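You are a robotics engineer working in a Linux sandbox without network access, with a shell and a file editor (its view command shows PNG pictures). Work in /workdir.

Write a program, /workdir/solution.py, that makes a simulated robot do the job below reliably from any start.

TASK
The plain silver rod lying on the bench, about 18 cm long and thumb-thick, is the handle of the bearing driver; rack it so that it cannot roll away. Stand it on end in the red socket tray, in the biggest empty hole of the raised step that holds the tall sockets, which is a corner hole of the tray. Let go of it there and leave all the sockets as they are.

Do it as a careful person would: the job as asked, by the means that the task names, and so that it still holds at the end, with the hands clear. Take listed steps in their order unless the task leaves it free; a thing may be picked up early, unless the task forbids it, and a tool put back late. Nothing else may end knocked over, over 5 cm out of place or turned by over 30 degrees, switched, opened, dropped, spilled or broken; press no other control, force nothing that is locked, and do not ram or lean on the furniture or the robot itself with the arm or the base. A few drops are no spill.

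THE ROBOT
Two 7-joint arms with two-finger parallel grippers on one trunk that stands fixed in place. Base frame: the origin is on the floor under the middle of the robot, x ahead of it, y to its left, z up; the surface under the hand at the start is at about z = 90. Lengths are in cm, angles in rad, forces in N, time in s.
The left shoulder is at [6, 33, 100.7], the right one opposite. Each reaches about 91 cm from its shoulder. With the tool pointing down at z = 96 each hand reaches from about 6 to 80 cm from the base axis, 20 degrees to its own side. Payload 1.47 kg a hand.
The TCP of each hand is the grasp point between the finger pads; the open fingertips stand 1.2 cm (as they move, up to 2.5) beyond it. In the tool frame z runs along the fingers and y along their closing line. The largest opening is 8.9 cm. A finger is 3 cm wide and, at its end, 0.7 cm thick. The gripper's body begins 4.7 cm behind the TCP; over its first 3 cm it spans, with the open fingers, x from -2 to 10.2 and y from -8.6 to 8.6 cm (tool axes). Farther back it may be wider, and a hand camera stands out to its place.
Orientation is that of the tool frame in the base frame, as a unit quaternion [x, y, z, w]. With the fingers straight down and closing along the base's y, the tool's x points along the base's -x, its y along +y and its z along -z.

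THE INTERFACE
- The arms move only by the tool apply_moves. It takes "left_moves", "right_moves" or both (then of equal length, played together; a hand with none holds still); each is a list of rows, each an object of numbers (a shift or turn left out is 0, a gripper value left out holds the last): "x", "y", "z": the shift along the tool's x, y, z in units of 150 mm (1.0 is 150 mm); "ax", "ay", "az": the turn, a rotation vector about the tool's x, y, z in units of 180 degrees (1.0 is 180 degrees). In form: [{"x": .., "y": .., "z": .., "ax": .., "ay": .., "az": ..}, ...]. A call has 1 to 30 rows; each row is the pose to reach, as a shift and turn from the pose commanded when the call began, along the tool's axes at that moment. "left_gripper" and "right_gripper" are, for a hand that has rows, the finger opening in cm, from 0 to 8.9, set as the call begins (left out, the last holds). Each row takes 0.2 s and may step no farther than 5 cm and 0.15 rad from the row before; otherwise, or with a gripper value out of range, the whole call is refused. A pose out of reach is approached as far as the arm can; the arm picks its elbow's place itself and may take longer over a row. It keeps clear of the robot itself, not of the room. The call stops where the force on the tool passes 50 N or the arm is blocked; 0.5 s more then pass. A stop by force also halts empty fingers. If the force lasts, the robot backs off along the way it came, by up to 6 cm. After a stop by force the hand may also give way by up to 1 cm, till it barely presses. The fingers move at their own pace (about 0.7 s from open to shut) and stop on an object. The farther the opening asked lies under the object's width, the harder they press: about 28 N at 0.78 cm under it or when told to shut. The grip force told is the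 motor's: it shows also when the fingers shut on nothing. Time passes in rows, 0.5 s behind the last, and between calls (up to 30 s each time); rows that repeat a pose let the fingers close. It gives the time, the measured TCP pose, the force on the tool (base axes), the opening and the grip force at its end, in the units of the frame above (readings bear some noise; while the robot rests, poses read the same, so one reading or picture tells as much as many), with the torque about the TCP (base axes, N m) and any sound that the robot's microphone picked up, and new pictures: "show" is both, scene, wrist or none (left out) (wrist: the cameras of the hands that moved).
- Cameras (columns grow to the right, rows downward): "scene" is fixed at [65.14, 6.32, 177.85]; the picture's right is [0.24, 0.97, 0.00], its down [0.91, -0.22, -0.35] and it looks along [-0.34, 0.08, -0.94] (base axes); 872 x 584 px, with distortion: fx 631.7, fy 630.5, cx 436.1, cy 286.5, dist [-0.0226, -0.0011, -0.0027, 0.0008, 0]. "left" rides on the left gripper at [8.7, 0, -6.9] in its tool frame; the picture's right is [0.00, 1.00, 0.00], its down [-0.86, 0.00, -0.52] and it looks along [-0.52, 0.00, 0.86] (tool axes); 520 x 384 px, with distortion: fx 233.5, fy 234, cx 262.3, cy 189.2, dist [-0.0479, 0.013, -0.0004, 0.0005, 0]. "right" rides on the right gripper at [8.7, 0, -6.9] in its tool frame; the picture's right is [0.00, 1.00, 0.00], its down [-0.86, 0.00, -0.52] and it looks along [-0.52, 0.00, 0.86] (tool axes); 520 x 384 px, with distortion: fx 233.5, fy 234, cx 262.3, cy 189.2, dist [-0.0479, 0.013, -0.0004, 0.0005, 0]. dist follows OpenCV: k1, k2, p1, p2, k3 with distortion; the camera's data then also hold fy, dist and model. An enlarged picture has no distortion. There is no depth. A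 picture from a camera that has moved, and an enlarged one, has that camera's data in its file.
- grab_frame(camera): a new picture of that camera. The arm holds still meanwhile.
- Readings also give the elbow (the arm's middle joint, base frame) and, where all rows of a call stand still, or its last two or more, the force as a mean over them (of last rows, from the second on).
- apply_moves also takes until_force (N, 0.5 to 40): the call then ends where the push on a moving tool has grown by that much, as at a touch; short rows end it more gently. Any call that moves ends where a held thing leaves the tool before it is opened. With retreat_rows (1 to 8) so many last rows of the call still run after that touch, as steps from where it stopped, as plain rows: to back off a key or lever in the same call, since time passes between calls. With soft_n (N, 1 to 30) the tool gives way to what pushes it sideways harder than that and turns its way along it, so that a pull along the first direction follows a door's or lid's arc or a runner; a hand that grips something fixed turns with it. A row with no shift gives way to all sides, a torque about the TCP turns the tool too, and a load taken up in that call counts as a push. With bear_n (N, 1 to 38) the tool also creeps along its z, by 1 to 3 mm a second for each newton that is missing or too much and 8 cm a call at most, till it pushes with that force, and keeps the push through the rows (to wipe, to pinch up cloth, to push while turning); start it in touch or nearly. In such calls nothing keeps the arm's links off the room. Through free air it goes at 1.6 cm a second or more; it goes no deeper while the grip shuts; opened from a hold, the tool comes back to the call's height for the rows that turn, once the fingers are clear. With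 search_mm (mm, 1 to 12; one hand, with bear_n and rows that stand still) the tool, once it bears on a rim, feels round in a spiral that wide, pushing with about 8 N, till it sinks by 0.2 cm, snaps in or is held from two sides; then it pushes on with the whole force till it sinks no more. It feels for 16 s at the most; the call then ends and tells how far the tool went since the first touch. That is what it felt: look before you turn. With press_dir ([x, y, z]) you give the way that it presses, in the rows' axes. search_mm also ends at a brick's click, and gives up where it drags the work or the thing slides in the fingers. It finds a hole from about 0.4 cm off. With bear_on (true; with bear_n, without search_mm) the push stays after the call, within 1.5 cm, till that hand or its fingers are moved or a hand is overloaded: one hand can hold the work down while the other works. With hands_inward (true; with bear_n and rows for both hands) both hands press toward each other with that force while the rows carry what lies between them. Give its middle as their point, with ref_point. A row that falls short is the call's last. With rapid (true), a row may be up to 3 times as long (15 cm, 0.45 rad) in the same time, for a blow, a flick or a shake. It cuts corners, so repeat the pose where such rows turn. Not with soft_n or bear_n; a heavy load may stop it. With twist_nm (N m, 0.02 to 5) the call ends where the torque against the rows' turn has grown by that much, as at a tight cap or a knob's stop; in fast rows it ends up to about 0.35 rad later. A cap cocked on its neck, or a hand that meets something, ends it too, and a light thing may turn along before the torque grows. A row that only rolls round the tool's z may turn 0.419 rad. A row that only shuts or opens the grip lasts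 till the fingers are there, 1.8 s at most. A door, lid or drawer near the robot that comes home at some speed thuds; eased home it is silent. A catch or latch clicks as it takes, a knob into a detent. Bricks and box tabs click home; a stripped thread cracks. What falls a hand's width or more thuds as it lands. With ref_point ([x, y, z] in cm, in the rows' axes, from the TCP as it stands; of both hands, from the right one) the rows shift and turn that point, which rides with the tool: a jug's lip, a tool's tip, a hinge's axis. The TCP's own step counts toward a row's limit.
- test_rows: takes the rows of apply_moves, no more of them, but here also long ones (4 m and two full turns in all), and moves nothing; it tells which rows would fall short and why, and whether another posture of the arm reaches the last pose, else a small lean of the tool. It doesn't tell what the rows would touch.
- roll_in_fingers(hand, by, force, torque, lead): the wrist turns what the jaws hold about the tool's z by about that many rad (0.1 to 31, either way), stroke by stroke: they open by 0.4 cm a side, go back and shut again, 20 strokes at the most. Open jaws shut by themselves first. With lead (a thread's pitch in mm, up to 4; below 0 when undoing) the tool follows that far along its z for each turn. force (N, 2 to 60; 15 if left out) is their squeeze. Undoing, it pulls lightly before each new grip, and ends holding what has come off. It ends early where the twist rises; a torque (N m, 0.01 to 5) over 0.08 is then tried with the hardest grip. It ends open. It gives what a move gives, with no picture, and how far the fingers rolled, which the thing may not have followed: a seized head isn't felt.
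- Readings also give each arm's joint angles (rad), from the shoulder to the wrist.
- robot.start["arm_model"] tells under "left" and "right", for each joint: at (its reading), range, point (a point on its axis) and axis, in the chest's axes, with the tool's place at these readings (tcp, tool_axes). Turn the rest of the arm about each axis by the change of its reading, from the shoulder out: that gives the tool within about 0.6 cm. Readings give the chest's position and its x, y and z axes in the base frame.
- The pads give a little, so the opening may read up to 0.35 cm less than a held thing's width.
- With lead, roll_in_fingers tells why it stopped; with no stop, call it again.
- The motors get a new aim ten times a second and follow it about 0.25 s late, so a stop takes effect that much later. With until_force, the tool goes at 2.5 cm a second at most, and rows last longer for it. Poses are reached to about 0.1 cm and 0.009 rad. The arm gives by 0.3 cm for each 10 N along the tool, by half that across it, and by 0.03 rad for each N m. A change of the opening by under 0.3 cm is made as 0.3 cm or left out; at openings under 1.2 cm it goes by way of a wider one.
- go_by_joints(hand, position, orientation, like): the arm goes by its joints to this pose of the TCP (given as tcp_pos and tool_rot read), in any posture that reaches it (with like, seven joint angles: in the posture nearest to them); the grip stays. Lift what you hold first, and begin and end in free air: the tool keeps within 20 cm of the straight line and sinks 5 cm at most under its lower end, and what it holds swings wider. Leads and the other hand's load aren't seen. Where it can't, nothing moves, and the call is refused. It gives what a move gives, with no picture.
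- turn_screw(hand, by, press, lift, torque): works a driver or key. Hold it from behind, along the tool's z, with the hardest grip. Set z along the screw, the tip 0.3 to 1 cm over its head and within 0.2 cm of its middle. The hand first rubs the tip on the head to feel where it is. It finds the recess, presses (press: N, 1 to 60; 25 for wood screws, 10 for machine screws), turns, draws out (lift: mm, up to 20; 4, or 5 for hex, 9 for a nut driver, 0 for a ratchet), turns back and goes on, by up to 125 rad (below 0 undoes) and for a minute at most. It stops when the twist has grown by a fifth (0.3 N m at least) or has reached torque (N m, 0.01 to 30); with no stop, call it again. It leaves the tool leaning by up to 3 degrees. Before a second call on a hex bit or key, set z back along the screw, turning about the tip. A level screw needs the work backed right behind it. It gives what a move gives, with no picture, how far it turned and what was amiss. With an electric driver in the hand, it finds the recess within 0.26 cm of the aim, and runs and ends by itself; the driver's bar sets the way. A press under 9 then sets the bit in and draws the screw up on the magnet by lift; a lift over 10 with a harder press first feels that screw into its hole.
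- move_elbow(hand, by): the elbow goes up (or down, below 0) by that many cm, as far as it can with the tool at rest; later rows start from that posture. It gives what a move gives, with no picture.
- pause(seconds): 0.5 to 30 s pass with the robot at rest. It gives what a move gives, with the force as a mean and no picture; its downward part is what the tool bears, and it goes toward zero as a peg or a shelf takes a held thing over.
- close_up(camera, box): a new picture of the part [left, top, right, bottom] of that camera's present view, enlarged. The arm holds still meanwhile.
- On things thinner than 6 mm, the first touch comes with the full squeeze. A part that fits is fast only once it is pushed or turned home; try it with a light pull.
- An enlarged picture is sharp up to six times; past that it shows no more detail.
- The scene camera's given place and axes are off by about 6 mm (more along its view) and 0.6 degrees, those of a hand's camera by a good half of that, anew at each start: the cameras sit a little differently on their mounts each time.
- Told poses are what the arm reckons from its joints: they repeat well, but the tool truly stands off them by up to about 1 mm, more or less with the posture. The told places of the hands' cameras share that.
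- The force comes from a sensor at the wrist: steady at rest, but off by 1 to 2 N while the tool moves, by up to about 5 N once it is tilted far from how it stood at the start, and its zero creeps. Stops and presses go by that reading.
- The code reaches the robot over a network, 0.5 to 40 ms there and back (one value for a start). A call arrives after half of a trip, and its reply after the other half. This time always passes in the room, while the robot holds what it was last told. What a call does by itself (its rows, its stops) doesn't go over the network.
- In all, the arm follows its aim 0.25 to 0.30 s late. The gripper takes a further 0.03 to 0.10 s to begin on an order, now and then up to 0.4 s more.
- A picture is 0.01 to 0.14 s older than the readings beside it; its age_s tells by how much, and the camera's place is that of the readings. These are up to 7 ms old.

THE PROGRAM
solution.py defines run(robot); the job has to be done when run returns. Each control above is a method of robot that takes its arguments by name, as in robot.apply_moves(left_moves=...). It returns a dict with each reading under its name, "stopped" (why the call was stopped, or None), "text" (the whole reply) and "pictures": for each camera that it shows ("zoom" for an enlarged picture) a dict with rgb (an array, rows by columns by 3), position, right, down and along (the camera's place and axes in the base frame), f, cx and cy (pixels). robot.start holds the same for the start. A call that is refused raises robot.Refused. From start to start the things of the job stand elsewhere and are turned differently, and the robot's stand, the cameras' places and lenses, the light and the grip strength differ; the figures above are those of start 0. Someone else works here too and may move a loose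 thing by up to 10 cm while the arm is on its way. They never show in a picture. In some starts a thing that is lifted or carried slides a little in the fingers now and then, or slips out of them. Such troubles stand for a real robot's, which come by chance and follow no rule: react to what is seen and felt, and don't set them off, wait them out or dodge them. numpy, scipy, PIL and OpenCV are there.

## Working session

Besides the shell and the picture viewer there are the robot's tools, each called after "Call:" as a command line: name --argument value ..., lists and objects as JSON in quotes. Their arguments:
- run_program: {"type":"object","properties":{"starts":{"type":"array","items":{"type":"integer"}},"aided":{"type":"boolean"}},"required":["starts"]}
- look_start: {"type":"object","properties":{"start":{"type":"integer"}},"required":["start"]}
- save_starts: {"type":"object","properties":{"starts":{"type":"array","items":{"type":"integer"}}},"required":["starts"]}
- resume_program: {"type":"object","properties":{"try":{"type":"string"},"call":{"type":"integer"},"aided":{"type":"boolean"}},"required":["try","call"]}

Start 0 reads:
t: 0.0
left_tcp_pos: [36.35, 28.7, 120.82]
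left_tool_rot: [0.0, 1.0, 0.0, 0.0]
left_contact_force: [0.0, 0.0, 0.0]
left_torque: [0.0, 0.0, 0.0]
left_gripper_width: 8.87
left_gripper_force: 0.1
left_joint angles: [1.466, -0.75, -0.66, 1.73, -0.476, 2.002, -2.403]
left_elbow: [7.42, 50.2, 125.02]
right_tcp_pos: [31.84, -4.23, 121.57]
right_tool_rot: [0.002, 1.0, 0.001, 0.001]
right_contact_force: [0.0, 0.0, 0.0]
right_torque: [0.0, 0.0, 0.0]
right_gripper_width: 8.87
right_gripper_force: 0.0
right_joint angles: [0.747, -0.19, 0.077, 1.517, 0.016, 1.812, -2.314]
right_elbow: [5.4, -33.0, 130.5]
chest position: [-0.02, -0.01, 100.68]
chest axes: [[1.0, -0.0002, 0.0], [0.0002, 1.0, 0.0], [0.0, 0.0, 1.0]]
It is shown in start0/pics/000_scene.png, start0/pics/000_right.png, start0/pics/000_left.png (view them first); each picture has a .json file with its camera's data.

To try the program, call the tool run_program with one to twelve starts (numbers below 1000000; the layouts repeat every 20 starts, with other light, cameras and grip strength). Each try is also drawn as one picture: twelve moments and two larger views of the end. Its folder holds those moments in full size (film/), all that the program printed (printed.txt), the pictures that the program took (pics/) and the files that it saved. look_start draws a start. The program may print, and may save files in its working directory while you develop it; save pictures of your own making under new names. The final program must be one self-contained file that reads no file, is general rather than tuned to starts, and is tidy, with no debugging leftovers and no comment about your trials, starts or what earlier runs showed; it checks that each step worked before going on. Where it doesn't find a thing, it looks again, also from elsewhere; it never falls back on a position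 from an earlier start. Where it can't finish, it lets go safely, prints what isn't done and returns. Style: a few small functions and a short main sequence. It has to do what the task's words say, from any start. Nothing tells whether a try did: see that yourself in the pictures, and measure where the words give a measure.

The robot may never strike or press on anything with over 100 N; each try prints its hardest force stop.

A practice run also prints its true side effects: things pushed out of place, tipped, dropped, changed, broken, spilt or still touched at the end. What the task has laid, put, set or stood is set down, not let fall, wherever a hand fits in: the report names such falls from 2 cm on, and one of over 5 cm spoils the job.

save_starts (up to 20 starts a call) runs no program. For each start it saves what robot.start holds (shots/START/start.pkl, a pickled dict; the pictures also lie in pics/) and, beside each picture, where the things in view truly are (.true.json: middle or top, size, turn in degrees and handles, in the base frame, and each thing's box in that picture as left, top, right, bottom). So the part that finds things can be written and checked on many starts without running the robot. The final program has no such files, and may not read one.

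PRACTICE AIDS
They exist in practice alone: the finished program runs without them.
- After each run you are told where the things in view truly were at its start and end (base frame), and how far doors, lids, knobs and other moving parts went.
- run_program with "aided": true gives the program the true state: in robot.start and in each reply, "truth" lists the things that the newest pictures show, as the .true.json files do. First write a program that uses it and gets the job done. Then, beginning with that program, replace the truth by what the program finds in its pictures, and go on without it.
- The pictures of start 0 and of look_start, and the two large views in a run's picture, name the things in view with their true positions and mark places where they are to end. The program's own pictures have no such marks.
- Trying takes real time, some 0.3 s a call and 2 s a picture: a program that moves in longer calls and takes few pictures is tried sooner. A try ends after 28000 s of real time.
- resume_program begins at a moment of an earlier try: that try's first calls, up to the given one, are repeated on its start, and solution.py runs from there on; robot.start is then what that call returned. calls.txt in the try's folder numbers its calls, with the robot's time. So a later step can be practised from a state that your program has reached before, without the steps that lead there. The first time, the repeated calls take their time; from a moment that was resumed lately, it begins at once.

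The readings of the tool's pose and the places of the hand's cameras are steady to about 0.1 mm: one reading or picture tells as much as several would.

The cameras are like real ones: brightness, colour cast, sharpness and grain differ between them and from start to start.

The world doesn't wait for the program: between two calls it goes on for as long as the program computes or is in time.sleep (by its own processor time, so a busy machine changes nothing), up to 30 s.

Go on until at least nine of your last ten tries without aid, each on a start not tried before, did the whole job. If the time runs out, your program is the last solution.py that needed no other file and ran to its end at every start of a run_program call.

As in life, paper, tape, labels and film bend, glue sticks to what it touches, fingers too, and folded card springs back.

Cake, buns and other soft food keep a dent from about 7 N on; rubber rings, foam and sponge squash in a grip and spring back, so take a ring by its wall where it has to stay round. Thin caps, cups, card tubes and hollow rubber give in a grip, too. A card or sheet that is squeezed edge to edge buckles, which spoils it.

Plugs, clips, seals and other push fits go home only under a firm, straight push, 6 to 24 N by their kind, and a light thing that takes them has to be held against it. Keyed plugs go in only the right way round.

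```bash
cd /workdir; ls -laR . | head -50; cat start0/pics/*.json; nproc; python3 -c "import cv2, scipy, numpy; print(cv2.__version__, scipy.__version__, numpy.__version__)"
```

```text
.:
total 16
drwxr-xr-x  4 agent agent 4096 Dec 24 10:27 .
drwxr-xr-x 22 root  root  4096 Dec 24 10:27 ..
drwxr-xr-x  2 agent agent 4096 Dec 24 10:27 pics
drwxr-xr-x  3 agent agent 4096 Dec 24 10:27 start0

./pics:
total 8
drwxr-xr-x 2 agent agent 4096 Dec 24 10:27 .
drwxr-xr-x 4 agent agent 4096 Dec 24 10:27 ..

./start0:
total 12
drwxr-xr-x 3 agent agent 4096 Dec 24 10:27 .
drwxr-xr-x 4 agent agent 4096 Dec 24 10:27 ..
drwxr-xr-x 2 agent agent 4096 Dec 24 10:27 pics

./start0/pics:
total 1472
drwxr-xr-x 2 agent agent   4096 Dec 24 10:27 .
drwxr-xr-x 3 agent agent   4096 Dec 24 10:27 ..
-rw-r--r-- 1 agent agent    270 Jan  1  1970 000_left.json
-rw-r--r-- 1 agent agent 359744 Jan  1  1970 000_left.png
-rw-r--r-- 1 agent agent    268 Jan  1  1970 000_right.json
-rw-r--r-- 1 agent agent 324724 Jan  1  1970 000_right.png
-rw-r--r-- 1 agent agent    274 Jan  1  1970 000_scene.json
-rw-r--r-- 1 agent agent 796705 Jan  1  1970 000_scene.png
{"position": [27.55, 28.72, 127.8], "right": [-0.0009, 1.0, 0.0006], "down": [0.8559, 0.0005, 0.5172], "along": [0.5172, 0.0009, -0.8559], "f": 233.5, "cx": 262.3, "cy": 189.2, "fy": 234.0, "dist": [-0.0479, 0.013, -0.0004, 0.0005, 0], "model": "radial", "age_s": 0.115}{"position": [23.22, -4.17, 128.55], "right": [0.0022, 1.0, 0.0028], "down": [0.855, -0.0033, 0.5186], "along": [0.5186, 0.0012, -0.855], "f": 233.5, "cx": 262.3, "cy": 189.2, "fy": 234.0, "dist": [-0.0479, 0.013, -0.0004, 0.0005, 0], "model": "radial", "age_s": 0.13}{"position": [65.14, 6.32, 177.85], "right": [0.2381, 0.9712, 0.0], "down": [0.9093, -0.2229, -0.3514], "along": [-0.3413, 0.0837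, -0.9362], "f": 631.7, "cx": 436.1, "cy": 286.5, "fy": 630.5, "dist": [-0.0226, -0.0011, -0.0027, 0.0008, 0], "model": "radial", "age_s": 0.127}2
4.12.0 1.16.1 2.3.5
```

View /workdir/start0/pics/000_scene.png

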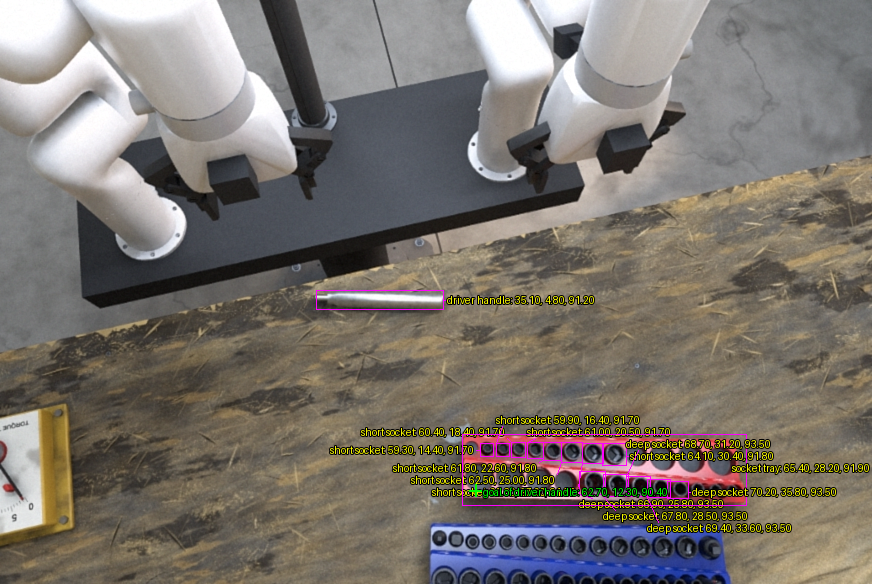

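View /workdir/start0/pics/000_right.png

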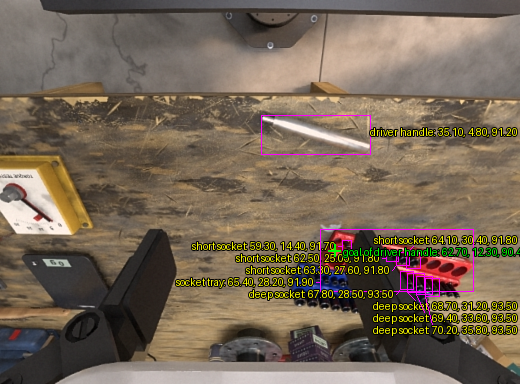

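View /workdir/start0/pics/000_left.png

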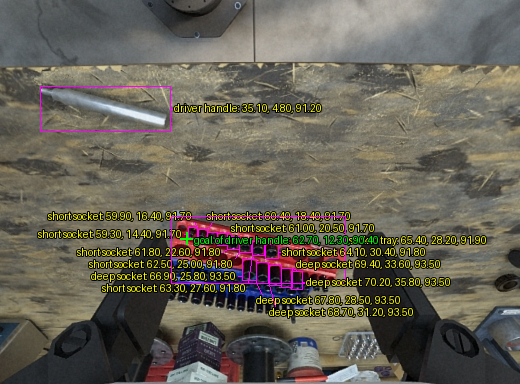

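Call:
save_starts --starts '[0,1,2,3,4,5,6,7,8,9,10,11,12,13,14,15,16,17,18,19]'

```text
shots/0: start.pkl, pics/000_scene.true.json, pics/000_right.true.json, pics/000_left.true.json
shots/1: start.pkl, pics/000_scene.true.json, pics/000_right.true.json, pics/000_left.true.json
shots/2: start.pkl, pics/000_scene.true.json, pics/000_right.true.json, pics/000_left.true.json
shots/3: start.pkl, pics/000_scene.true.json, pics/000_right.true.json, pics/000_left.true.json
shots/4: start.pkl, pics/000_scene.true.json, pics/000_right.true.json, pics/000_left.true.json
shots/5: start.pkl, pics/000_scene.true.json, pics/000_right.true.json, pics/000_left.true.json
shots/6: start.pkl, pics/000_scene.true.json, pics/000_right.true.json, pics/000_left.true.json
shots/7: start.pkl, pics/000_scene.true.json, pics/000_right.true.json, pics/000_left.true.json
shots/8: start.pkl, pics/000_scene.true.json, pics/000_right.true.json, pics/000_left.true.json
shots/9: start.pkl, pics/000_scene.true.json, pics/000_right.true.json, pics/000_left.true.json
shots/10: start.pkl, pics/000_scene.true.json, pics/000_right.true.json, pics/000_left.true.json
shots/11: start.pkl, pics/000_scene.true.json, pics/000_right.true.json, pics/000_left.true.json
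shots/12: start.pkl, pics/000_scene.true.json, pics/000_right.true.json, pics/000_left.true.json
shots/13: start.pkl, pics/000_scene.true.json, pics/000_right.true.json, pics/000_left.true.json
shots/14: start.pkl, pics/000_scene.true.json, pics/000_right.true.json, pics/000_left.true.json
shots/15: start.pkl, pics/000_scene.true.json, pics/000_right.true.json, pics/000_left.true.json
shots/16: start.pkl, pics/000_scene.true.json, pics/000_right.true.json, pics/000_left.true.json
shots/17: start.pkl, pics/000_scene.true.json, pics/000_right.true.json, pics/000_left.true.json
shots/18: start.pkl, pics/000_scene.true.json, pics/000_right.true.json, pics/000_left.true.json
shots/19: start.pkl, pics/000_scene.true.json, pics/000_right.true.json, pics/000_left.true.json
```

```bash
cd /workdir; ls shots/0 shots/0/pics; cat shots/0/pics/000_scene.true.json; python3 -c "
import pickle
s=pickle.load(open('shots/0/start.pkl','rb'))
for k,v in s.items():
    if k=='pictures':
        for c,p in v.items(): print(c,{a:(b if a!='rgb' else b.shape) for a,b in p.items()})
    else: print(k,repr(v))
"
```

```text
shots/0:
pics
start.pkl

shots/0/pics:
000_left.json
000_left.png
000_left.true.json
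000_right.json
000_right.png
000_right.true.json
000_scene.json
000_scene.png
000_scene.true.json
{"time_s": 0.0, "things": [{"name": "driver handle", "centre": [35.1, 4.8, 91.2], "size": [18.4, 2.4, 2.4], "yaw": -106.0, "tilt": 0, "foot_top_z": [90.0, 92.4], "box": [316, 290, 443, 309]}, {"name": "red tray back row 1 hole", "top": [62.7, 12.3, 90.4], "size": [3.7, 3.7], "yaw": -105.0}, {"name": "short socket", "centre": [61.0, 20.5, 91.7], "size": [1.9, 1.9, 2.7], "yaw": -139.0, "tilt": 0, "foot_top_z": [90.4, 93.1], "box": [527, 442, 543, 458]}, {"name": "short socket", "centre": [61.8, 22.6, 91.8], "size": [2.1, 2.1, 2.9], "yaw": -35.0, "tilt": 0, "foot_top_z": [90.4, 93.3], "box": [543, 442, 561, 460]}, {"name": "short socket", "centre": [60.4, 18.4, 91.7], "size": [1.7, 1.7, 2.7], "yaw": -107.0, "tilt": 0, "foot_top_z": [90.4, 93.1], "box": [511, 442, 525, 457]}, {"name": "short socket", "centre": [62.5, 25.0, 91.8], "size": [2.3, 2.3, 2.9], "yaw": -109.0, "tilt": 0, "foot_top_z": [90.4, 93.3], "box": [561, 442, 582, 462]}, {"name": "short socket", "centre": [59.9, 16.4, 91.7], "size": [1.7, 1.7, 2.7], "yaw": -131.0, "tilt": 0, "foot_top_z": [90.4, 93.1], "box": [496, 443, 509, 456]}, {"name": "short socket", "centre": [63.3, 27.6, 91.8], "size": [2.4, 2.4, 2.9], "yaw": -105.0, "tilt": 0, "foot_top_z": [90.4, 93.3], "box": [582, 443, 603, 463]}, {"name": "short socket", "centre": [59.3, 14.4, 91.7], "size": [1.7, 1.7, 2.7], "yaw": -111.0, "tilt": 0, "foot_top_z": [90.4, 93.1], "box": [480, 443, 493, 456]}, {"name": "short socket", "centre": [64.1, 30.4, 91.8], "size": [2.6, 2.6, 2.9], "yaw": -103.0, "tilt": 0, "foot_top_z": [90.4, 93.3], "box": [602, 443, 626, 465]}, {"name": "deep socket", "centre": [66.9, 25.8, 93.5], "size": [2.6, 2.6, 6.2], "yaw": -85.0, "tilt":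 0, "foot_top_z": [90.4, 96.6], "box": [579, 471, 605, 494]}, {"name": "socket tray", "centre": [65.4, 28.2, 91.9], "size": [36.3, 8.2, 3.8], "yaw": -105.0, "tilt": 0, "foot_top_z": [90.0, 93.8], "box": [462, 434, 746, 505]}, {"name": "deep socket", "centre": [67.8, 28.5, 93.5], "size": [2.5, 2.5, 6.2], "yaw": -113.0, "tilt": 0, "foot_top_z": [90.4, 96.6], "box": [603, 474, 628, 496]}, {"name": "deep socket", "centre": [68.7, 31.2, 93.5], "size": [2.3, 2.3, 6.2], "yaw": -83.0, "tilt": 0, "foot_top_z": [90.4, 96.6], "box": [626, 476, 650, 496]}, {"name": "deep socket", "centre": [69.4, 33.6, 93.5], "size": [2.1, 2.1, 6.2], "yaw": 65.0, "tilt": 0, "foot_top_z": [90.4, 96.6], "box": [647, 479, 670, 497]}, {"name": "deep socket", "centre": [70.2, 35.8, 93.5], "size": [1.8, 1.8, 6.2], "yaw": 25.0, "tilt": 0, "foot_top_z": [90.4, 96.6], "box": [667, 481, 688, 498]}]}stopped None
text 't: 0.0\nleft_tcp_pos: [36.35, 28.7, 120.82]\nleft_tool_rot: [0.0, 1.0, 0.0, 0.0]\nleft_contact_force: [0.0, 0.0, 0.0]\nleft_torque: [0.0, 0.0, 0.0]\nleft_gripper_width: 8.87\nleft_gripper_force: 0.1\nleft_joint angles: [1.466, -0.75, -0.66, 1.73, -0.476, 2.002, -2.403]\nleft_elbow: [7.42, 50.2, 125.02]\nright_tcp_pos: [31.84, -4.23, 121.57]\nright_tool_rot: [0.002, 1.0, 0.001, 0.001]\nright_contact_force: [0.0, 0.0, 0.0]\nright_torque: [0.0, 0.0, 0.0]\nright_gripper_width: 8.87\nright_gripper_force: 0.0\nright_joint angles: [0.747, -0.19, 0.077, 1.517, 0.016, 1.812, -2.314]\nright_elbow: [5.4, -33.0, 130.5]\nchest position: [-0.02, -0.01, 100.68]\nchest axes: [[1.0, -0.0002, 0.0], [0.0002, 1.0, 0.0], [0.0, 0.0, 1.0]]'
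t 0.0
left_tcp_pos [36.35, 28.7, 120.82]
left_tool_rot [0.0, 1.0, 0.0, 0.0]
left_contact_force [0.0, 0.0, 0.0]
left_torque [0.0, 0.0, 0.0]
left_gripper_width 8.87
left_gripper_force 0.1
left_joint angles [1.466, -0.75, -0.66, 1.73, -0.476, 2.002, -2.403]
left_elbow [7.42, 50.2, 125.02]
right_tcp_pos [31.84, -4.23, 121.57]
right_tool_rot [0.002, 1.0, 0.001, 0.001]
right_contact_force [0.0, 0.0, 0.0]
right_torque [0.0, 0.0, 0.0]
right_gripper_width 8.87
right_gripper_force 0.0
right_joint angles [0.747, -0.19, 0.077, 1.517, 0.016, 1.812, -2.314]
right_elbow [5.4, -33.0, 130.5]
chest position [-0.02, -0.01, 100.68]
chest axes [[1.0, -0.0002, 0.0], [0.0002, 1.0, 0.0], [0.0, 0.0, 1.0]]
scene {'position': array([ 65.14,   6.32, 177.85]), 'right': array([0.2381, 0.9712, 0.    ]), 'down': array([ 0.9093, -0.2229, -0.3514]), 'along': array([-0.3413,  0.0837, -0.9362]), 'f': 631.7, 'cx': 436.1, 'cy': 286.5, 'fy': 630.5, 'dist': array([-0.0226, -0.0011, -0.0027,  0.0008,  0.    ]), 'model': 'radial', 'age_s': 0.127, 'rgb': (584, 872, 3)}
right {'position': array([ 23.22,  -4.17, 128.55]), 'right': array([0.0022, 1.    , 0.0028]), 'down': array([ 0.855 , -0.0033,  0.5186]), 'along': array([ 0.5186,  0.0012, -0.855 ]), 'f': 233.5, 'cx': 262.3, 'cy': 189.2, 'fy': 234.0, 'dist': array([-0.0479,  0.013 , -0.0004,  0.0005,  0.    ]), 'model': 'radial', 'age_s': 0.13, 'rgb': (384, 520, 3)}
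left {'position': array([ 27.55,  28.72, 127.8 ]), 'right': array([-9.e-04,  1.e+00,  6.e-04]), 'down': array([8.559e-01, 5.000e-04, 5.172e-01]), 'along': array([ 0.5172,  0.0009, -0.8559]), 'f': 233.5, 'cx': 262.3, 'cy': 189.2, 'fy': 234.0, 'dist': array([-0.0479,  0.013 , -0.0004,  0.0005,  0.    ]), 'model': 'radial', 'age_s': 0.115, 'rgb': (384, 520, 3)}
arm_model {'left': {'at': [1.46538, -0.74962, -0.65904, 1.72892, -0.47665, 2.00102, -2.40332], 'range': [[-3.05433, 3.05433], [-2.02458, 2.05949], [-3.05433, 3.05433], [-0.05236, 3.15905], [-3.05433, 3.05433], [-1.65806, 3.10669], [-3.05433, 3.05433]], 'point': [[6.0, 33.0, 0.0], [6.0, 33.0, 0.0], [3.9, 52.85, 21.45], [7.42, 50.17, 24.27], [30.73, 33.8, 44.8], [30.73, 33.8, 44.8], [36.35, 28.69, 35.1]], 'axis': [[0.0, 0.0, -1.0], [0.9944, 0.1052, 0.0], [0.0717, -0.6776, -0.7319], [0.739, 0.529, -0.4173], [-0.6729, 0.6113, -0.4167], [0.6725, 0.7401, -0.0002], [0.0005, -0.0002, 1.0]], 'slides': [False, False, False, False, False, False, False], 'tcp': [36.34, 28.69, 20.12], 'tool_axes': [[-1.0, -0.0007, 0.0005], [-0.0007, 1.0, 0.0002], [-0.0005, 0.0002, -1.0]]}, 'right': {'at': [0.74648, -0.19007, 0.07592, 1.51704, 0.01553, 1.81148, -2.31448], 'range': [[-3.05433, 3.05433], [-2.02458, 2.05949], [-3.05433, 3.05433], [-0.05236, 3.15905], [-3.05433, 3.05433], [-1.65806, 3.10669], [-3.05433, 3.05433]], 'point': [[6.0, -33.0, 0.0], [6.0, -33.0, 0.0], [1.94, -36.76, 28.77], [5.44, -32.97, 29.76], [26.66, -9.86, 45.53], [26.66, -9.86, 45.53], [31.83, -4.26, 35.85]], 'axis': [[0.0, 0.0, 1.0], [-0.679, 0.7341, 0.0], [-0.1387, -0.1282, 0.982], [-0.7317, 0.6814, -0.0143], [0.6589, 0.7126, 0.2408], [-0.7344, 0.6788, 0.0007], [0.0012, 0.0024, -1.0]], 'slides': [False, False, False, False, False, False, False], 'tcp': [31.85, -4.22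, 20.87], 'tool_axes': [[-1.0, 0.0024, -0.0012], [0.0024, 1.0, 0.0024], [0.0012, 0.0024, -1.0]]}}
```

```bash
cd /workdir; mkdir -p w; python3 -c "
import cv2,numpy as np
for g in range(4):
    ims=[cv2.imread(f'shots/{i}/pics/000_scene.png') for i in range(g*6,min(20,g*6+6))]
    while len(ims)<6: ims.append(np.zeros_like(ims[0]))
    m=np.vstack([np.hstack(ims[0:2]),np.hstack(ims[2:4]),np.hstack(ims[4:6])])
    cv2.imwrite(f'w/m{g}.png',m)
"
```

```text
(no output)
```

View /workdir/w/m0.png

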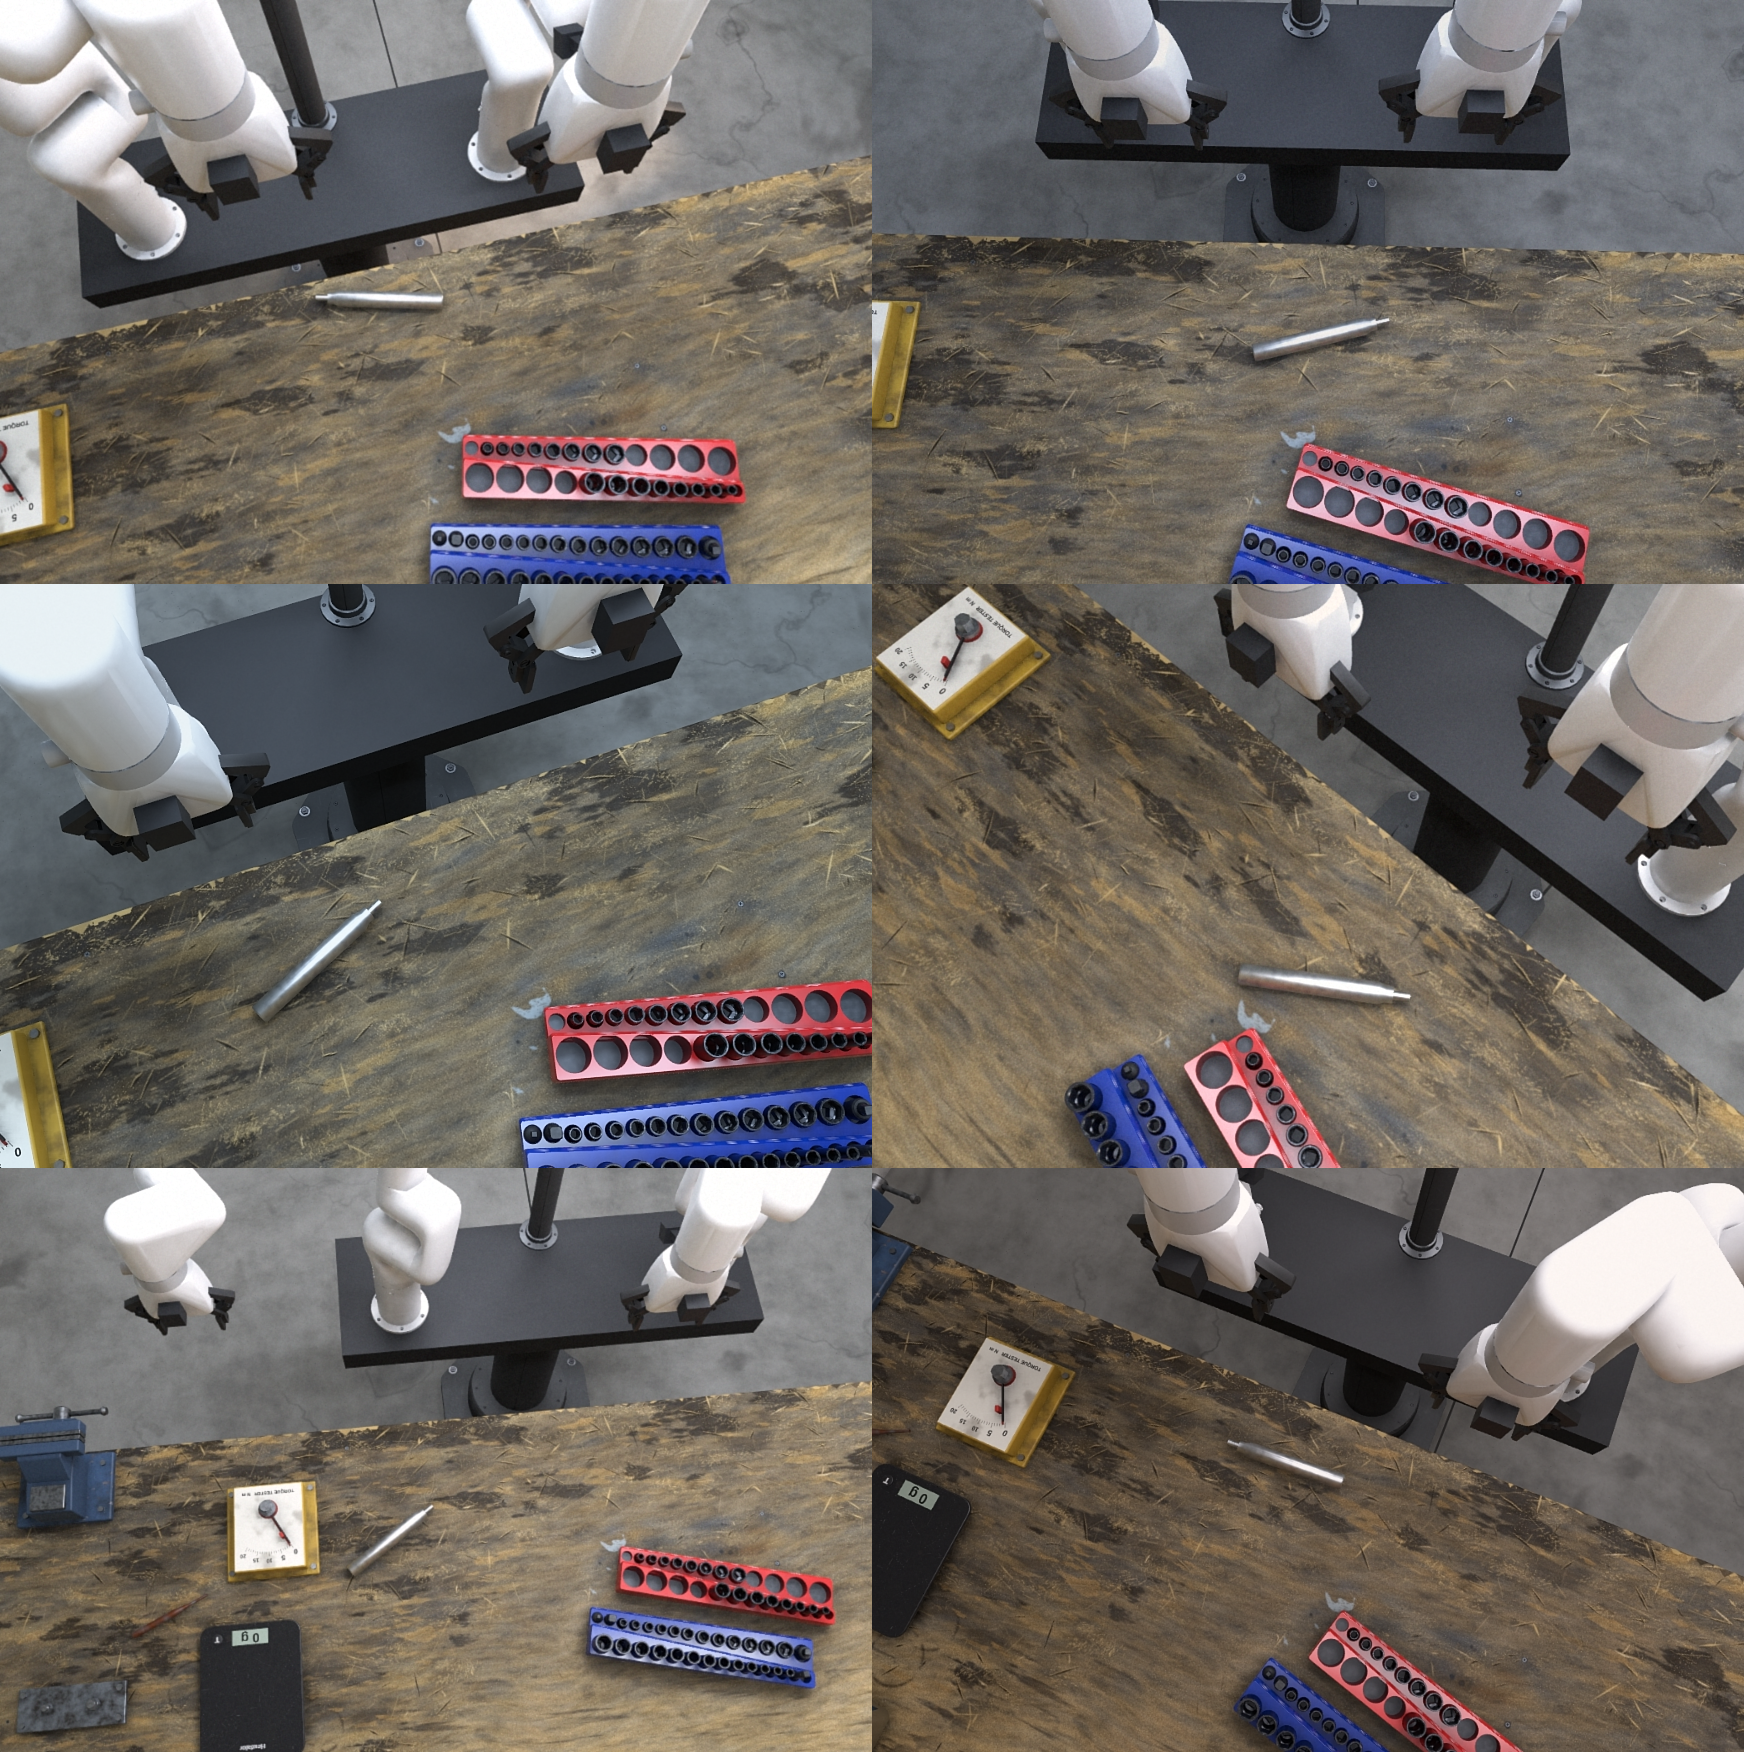

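View /workdir/w/m1.png

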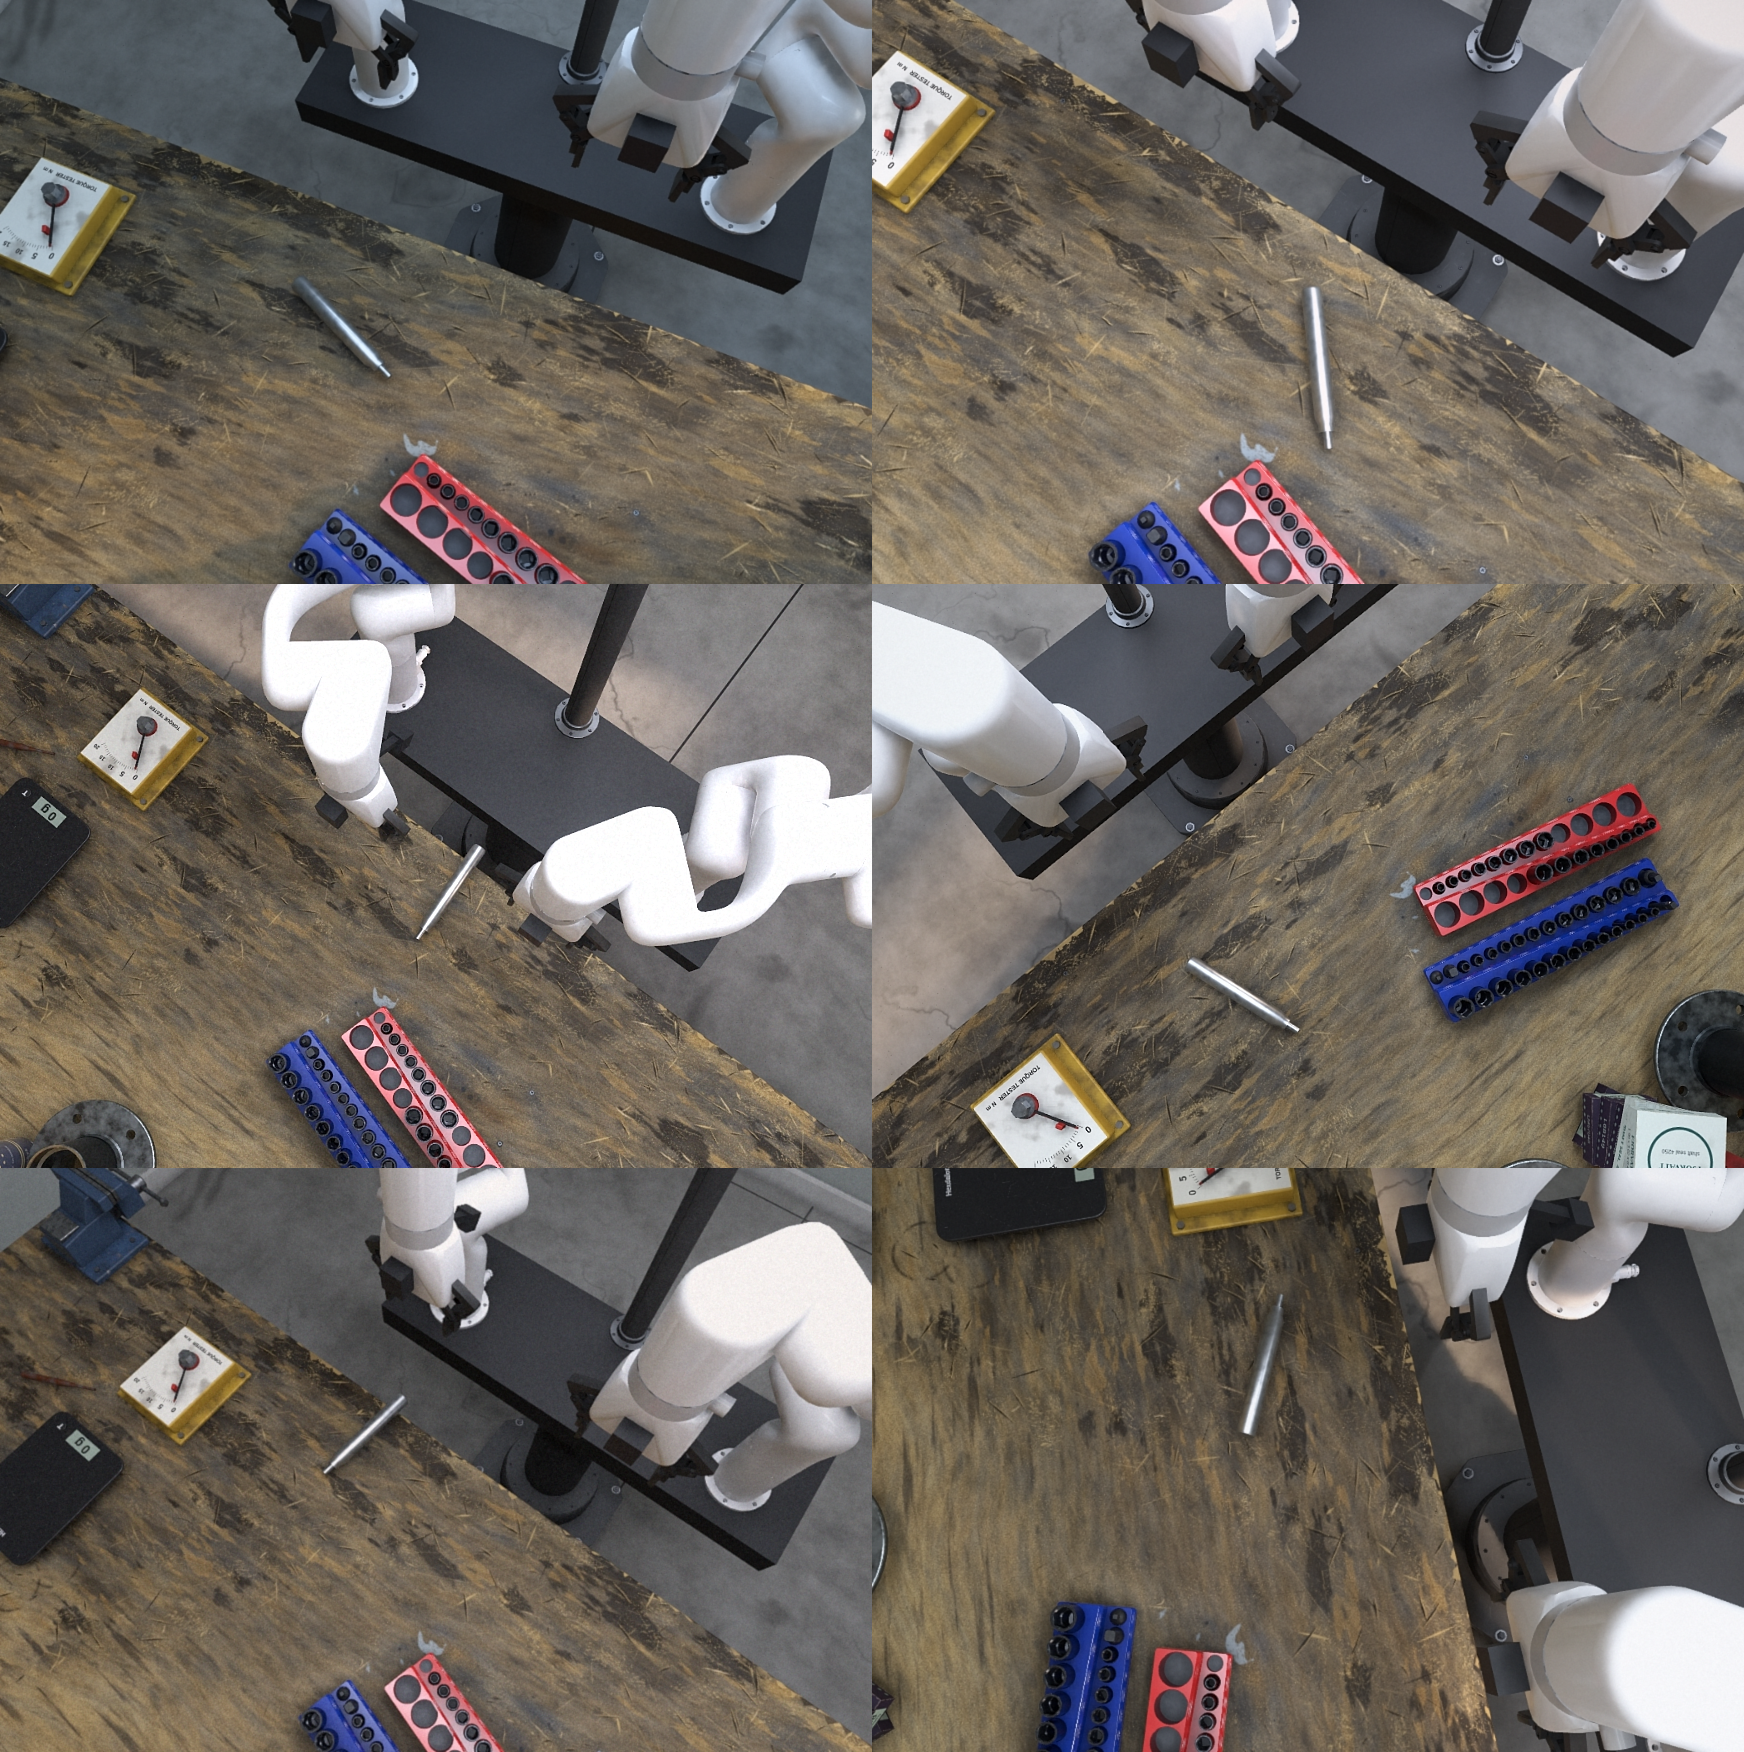

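```bash
cd /workdir; python3 -c "
import json,pickle
for i in range(20):
    s=pickle.load(open(f'shots/{i}/start.pkl','rb'))
    T={}
    for c in ['scene','left','right']:
        for t in json.load(open(f'shots/{i}/pics/000_{c}.true.json'))['things']:
            T.setdefault(t['name'],{})[str(t.get('centre',t.get('top')))]=t
    r=list(T['driver handle'].values())[0]; tr=list(T['socket tray'].values())[0]
    h=[ (k,list(v.values())[0]) for k,v in T.items() if 'hole' in k]
    print(i,'rod',r['centre'],r['size'],r['yaw'],'tray',tr['centre'],tr['size'],tr['yaw'],[(k[9:],v['top'],v['size']) for k,v in h],len(T.get('deep socket',[])),len(T.get('short socket',[])),[k for k in T if k not in('driver handle','socket tray','deep socket','short socket') and 'hole' not in k])
    print('     L',s['left_tcp_pos'],'R',s['right_tcp_pos'],'cam',s['pictures']['scene']['position'],s['chest position'])
"
```

```text
0 rod [35.1, 4.8, 91.2] [18.4, 2.4, 2.4] -106.0 tray [65.4, 28.2, 91.9] [36.3, 8.2, 3.8] -105.0 [('back row 1 hole', [62.7, 12.3, 90.4], [3.7, 3.7])] 5 8 []
     L [36.35, 28.7, 120.82] R [31.84, -4.23, 121.57] cam [ 65.14   6.32 177.85] [-0.02, -0.01, 100.68]Traceback (most recent call last):
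  File "<string>", line 9, in <module>
    r=list(T['driver handle'].values())[0]; tr=list(T['socket tray'].values())[0]
                                                    ~^^^^^^^^^^^^^^^
KeyError: 'socket tray'
```

```bash
cd /workdir; cat > w/tr.py <<'E'
import json,pickle
for i in range(20):
    s=pickle.load(open(f'shots/{i}/start.pkl','rb'))
    T={}
    for c in ['scene','left','right']:
        for t in json.load(open(f'shots/{i}/pics/000_{c}.true.json'))['things']:
            T.setdefault(t['name'],{})[str(t.get('centre',t.get('top')))]=t
    r=list(T['driver handle'].values())[0]; tr=list(T.get('socket tray',{0:dict(centre=0,size=0,yaw=0)}).values())[0]
    h=[ (k,list(v.values())[0]) for k,v in T.items() if 'hole' in k]
    print(i,'rod',r['centre'],r['yaw'],'tray',tr['centre'],tr['yaw'],[(k[9:],v['top'],v['size'],v['yaw']) for k,v in h],len(T.get('deep socket',[])),len(T.get('short socket',[])),[k for k in T if k not in('driver handle','socket tray','deep socket','short socket') and 'hole' not in k])
    print('     L',s['left_tcp_pos'],'R',s['right_tcp_pos'],'cam',s['pictures']['scene']['position'],s['chest position'], r['size'], r['foot_top_z'])
E
python3 w/tr.py
```

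```text
0 rod [35.1, 4.8, 91.2] -106.0 tray [65.4, 28.2, 91.9] -105.0 [('back row 1 hole', [62.7, 12.3, 90.4], [3.7, 3.7], -105.0)] 5 8 []
     L [36.35, 28.7, 120.82] R [31.84, -4.23, 121.57] cam [ 65.14   6.32 177.85] [-0.02, -0.01, 100.68] [18.4, 2.4, 2.4] [90.0, 92.4]
1 rod [53.0, 3.6, 91.2] 105.0 tray 0 0 [('back row 1 hole', [72.7, 2.3, 90.4], [3.7, 3.7], -105.0)] 0 7 []
     L [35.51, 16.51, 115.59] R [36.13, -15.08, 114.05] cam [ 71.43   2.49 177.16] [-0.01, 0.01, 100.68] [18.4, 2.4, 2.4] [90.0, 92.4]
2 rod [48.1, -19.7, 91.2] 115.0 tray [70.4, 18.2, 91.9] -105.0 [('back row 1 hole', [67.7, 2.3, 90.4], [3.7, 3.7], -105.0)] 2 8 ['tester hex', 'red peak pointer']
     L [37.77, 10.39, 119.8] R [38.44, -25.83, 112.61] cam [ 71.32 -14.07 176.82] [0.01, -0.01, 100.7] [18.4, 2.4, 2.4] [90.0, 92.4]
3 rod [53.4, 9.4, 91.2] 124.0 tray 0 0 [('back row 1 hole', [67.7, 7.3, 90.4], [3.7, 3.7], -105.0)] 0 8 ['small drive adapter', 'large drive adapter']
     L [34.04, 19.46, 119.11] R [38.28, -8.38, 111.92] cam [ 67.92  21.88 173.18] [-0.02, 0.0, 100.72] [18.4, 2.4, 2.4] [90.0, 92.4]
4 rod [61.6, -38.0, 91.2] 124.0 tray 0 0 [('back row 1 hole', [72.7, 2.3, 90.4], [3.7, 3.7], -105.0)] 0 5 ['tester hex', 'vice screw bar', 'vice jaw', 'red peak pointer']
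     L [38.56, 7.06, 120.87] R [27.17, -66.95, 111.99] cam [ 93.87 -32.47 223.73] [-0.01, 0.01, 100.72] [18.4, 2.4, 2.4] [90.0, 92.4]
5 rod [45.1, -4.5, 91.2] -87.0 tray [70.4, 28.2, 91.9] -105.0 [('back row 1 hole', [67.7, 12.3, 90.4], [3.7, 3.7], -105.0)] 2 8 []
     L [35.49, 16.62, 114.44] R [36.46, -14.31, 122.1] cam [ 62.18   7.36 180.25] [0.01, -0.01, 100.7] [18.4, 2.4, 2.4] [90.0, 92.4]
6 rod [56.1, -14.4, 91.2] 67.0 tray 0 0 [('back row 1 hole', [72.7, 2.3, 90.4], [3.7, 3.7], -105.0)] 0 6 []
     L [37.44, 11.46, 119.57] R [32.98, -21.1, 114.84] cam [ 75.52   8.52 174.33] [-0.01, -0.02, 100.69] [18.4, 2.4, 2.4] [90.0, 92.4]
7 rod [49.5, 6.8, 91.2] 39.0 tray 0 0 [('back row 1 hole', [67.7, 7.3, 90.4], [3.7, 3.7], -105.0)] 0 7 []
     L [34.47, 18.43, 120.74] R [37.16, -12.37, 116.03] cam [ 64.    15.62 176.5 ] [-0.0, -0.02, 100.7] [18.4, 2.4, 2.4] [90.0, 92.4]
8 rod [36.0, 3.7, 91.2] 4.0 tray [65.4, 23.2, 91.9] -105.0 [('back row 1 hole', [62.7, 7.3, 90.4], [3.7, 3.7], -105.0)] 3 8 ['small drive adapter', 'large drive adapter']
     L [34.42, 18.59, 112.52] R [37.7, -10.6, 111.88] cam [ 58.45  19.45 215.15] [0.02, 0.01, 100.71] [18.4, 2.4, 2.4] [90.0, 92.4]
9 rod [57.8, -27.2, 91.2] 18.0 tray 0 0 [('back row 1 hole', [67.7, 2.3, 90.4], [3.7, 3.7], -105.0)] 0 5 []
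     L [31.78, 3.61, 117.5] R [32.11, -22.39, 117.97] cam [ 57.66 -15.91 179.71] [-0.01, 0.01, 100.71] [18.4, 2.4, 2.4] [90.0, 92.4]
10 rod [46.5, -22.8, 91.2] -5.0 tray 0 0 [('back row 1 hole', [72.7, 7.3, 90.4], [3.7, 3.7], -105.0)] 0 6 ['tester hex']
     L [37.4, 11.59, 118.32] R [33.6, -20.15, 114.27] cam [ 70.9   11.23 179.41] [0.0, 0.01, 100.69] [18.4, 2.4, 2.4] [90.0, 92.4]
11 rod [52.8, -21.5, 91.2] -113.0 tray [70.4, 28.2, 91.9] -105.0 [('back row 1 hole', [67.7, 12.3, 90.4], [3.7, 3.7], -105.0)] 2 8 ['tester hex', 'red peak pointer']
     L [35.8, 15.8, 115.2] R [34.65, -18.27, 113.52] cam [ 52.64  12.25 180.57] [-0.0, -0.01, 100.7] [18.4, 2.4, 2.4] [90.0, 92.4]
12 rod [41.9, 7.3, 91.2] 99.0 tray [75.4, 23.2, 91.9] -105.0 [('back row 1 hole', [72.7, 7.3, 90.4], [3.7, 3.7], -105.0)] 4 8 []
     L [38.76, 25.36, 112.01] R [37.04, -12.77, 112.83] cam [ 68.38   4.64 181.31] [0.0, 0.01, 100.69] [18.4, 2.4, 2.4] [90.0, 92.4]
13 rod [51.6, -15.6, 91.2] -158.0 tray [70.4, 18.2, 91.9] -105.0 [('back row 1 hole', [67.7, 2.3, 90.4], [3.7, 3.7], -105.0)] 1 8 []
     L [37.98, 9.55, 120.43] R [35.35, -16.87, 114.69] cam [ 74.63  -1.37 173.79] [-0.0, -0.02, 100.72] [18.4, 2.4, 2.4] [90.0, 92.4]
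14 rod [42.4, -17.3, 91.2] 110.0 tray [65.4, 23.2, 91.9] -105.0 [('back row 1 hole', [62.7, 7.3, 90.4], [3.7, 3.7], -105.0)] 3 8 ['large drive adapter', 'small drive adapter']
     L [37.57, 11.11, 120.23] R [33.77, -19.74, 120.72] cam [ 61.46 -30.72 176.31] [0.01, -0.0, 100.7] [18.4, 2.4, 2.4] [90.0, 92.4]
15 rod [55.1, -22.9, 91.2] -42.0 tray [70.4, 18.2, 91.9] -105.0 [('back row 1 hole', [67.7, 2.3, 90.4], [3.7, 3.7], -105.0)] 1 8 ['tester hex', 'red peak pointer', 'vice jaw', 'vice screw bar']
     L [37.8, 10.17, 117.02] R [30.47, -64.7, 113.18] cam [ 75.51 -25.   190.07] [-0.02, -0.0, 100.69] [18.4, 2.4, 2.4] [90.0, 92.4]
16 rod [35.2, -30.4, 91.2] -139.0 tray 0 0 [('back row 1 hole', [62.7, 7.3, 90.4], [3.7, 3.7], -105.0)] 1 11 ['small drive adapter', 'large drive adapter']
     L [39.02, 3.32, 109.33] R [29.36, -25.95, 118.54] cam [ 56.57  -6.82 184.84] [-0.01, -0.0, 100.7] [18.4, 2.4, 2.4] [90.0, 92.4]
17 rod [46.4, 15.9, 91.2] -131.0 tray [75.4, 28.2, 91.9] -105.0 [('back row 1 hole', [72.7, 12.3, 90.4], [3.7, 3.7], -105.0)] 5 8 []
     L [44.79, 34.39, 113.46] R [38.55, -7.06, 113.03] cam [ 76.29  -6.27 212.13] [0.01, 0.01, 100.71] [18.4, 2.4, 2.4] [90.0, 92.4]
18 rod [40.6, -12.2, 91.2] 66.0 tray [70.4, 18.2, 91.9] -105.0 [('back row 1 hole', [67.7, 2.3, 90.4], [3.7, 3.7], -105.0)] 4 8 ['large drive adapter']
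     L [37.73, 10.48, 114.3] R [32.89, -21.2, 119.06] cam [ 69.23  23.86 211.43] [0.01, 0.0, 100.7] [18.4, 2.4, 2.4] [90.0, 92.4]
19 rod [50.8, 3.4, 91.2] 6.0 tray 0 0 [('back row 1 hole', [72.7, 7.3, 90.4], [3.7, 3.7], -105.0)] 0 7 []
     L [34.7, 18.12, 113.14] R [37.89, -10.08, 121.84] cam [ 63.57   6.52 179.92] [-0.02, 0.01, 100.72] [18.4, 2.4, 2.4] [90.0, 92.4]
```

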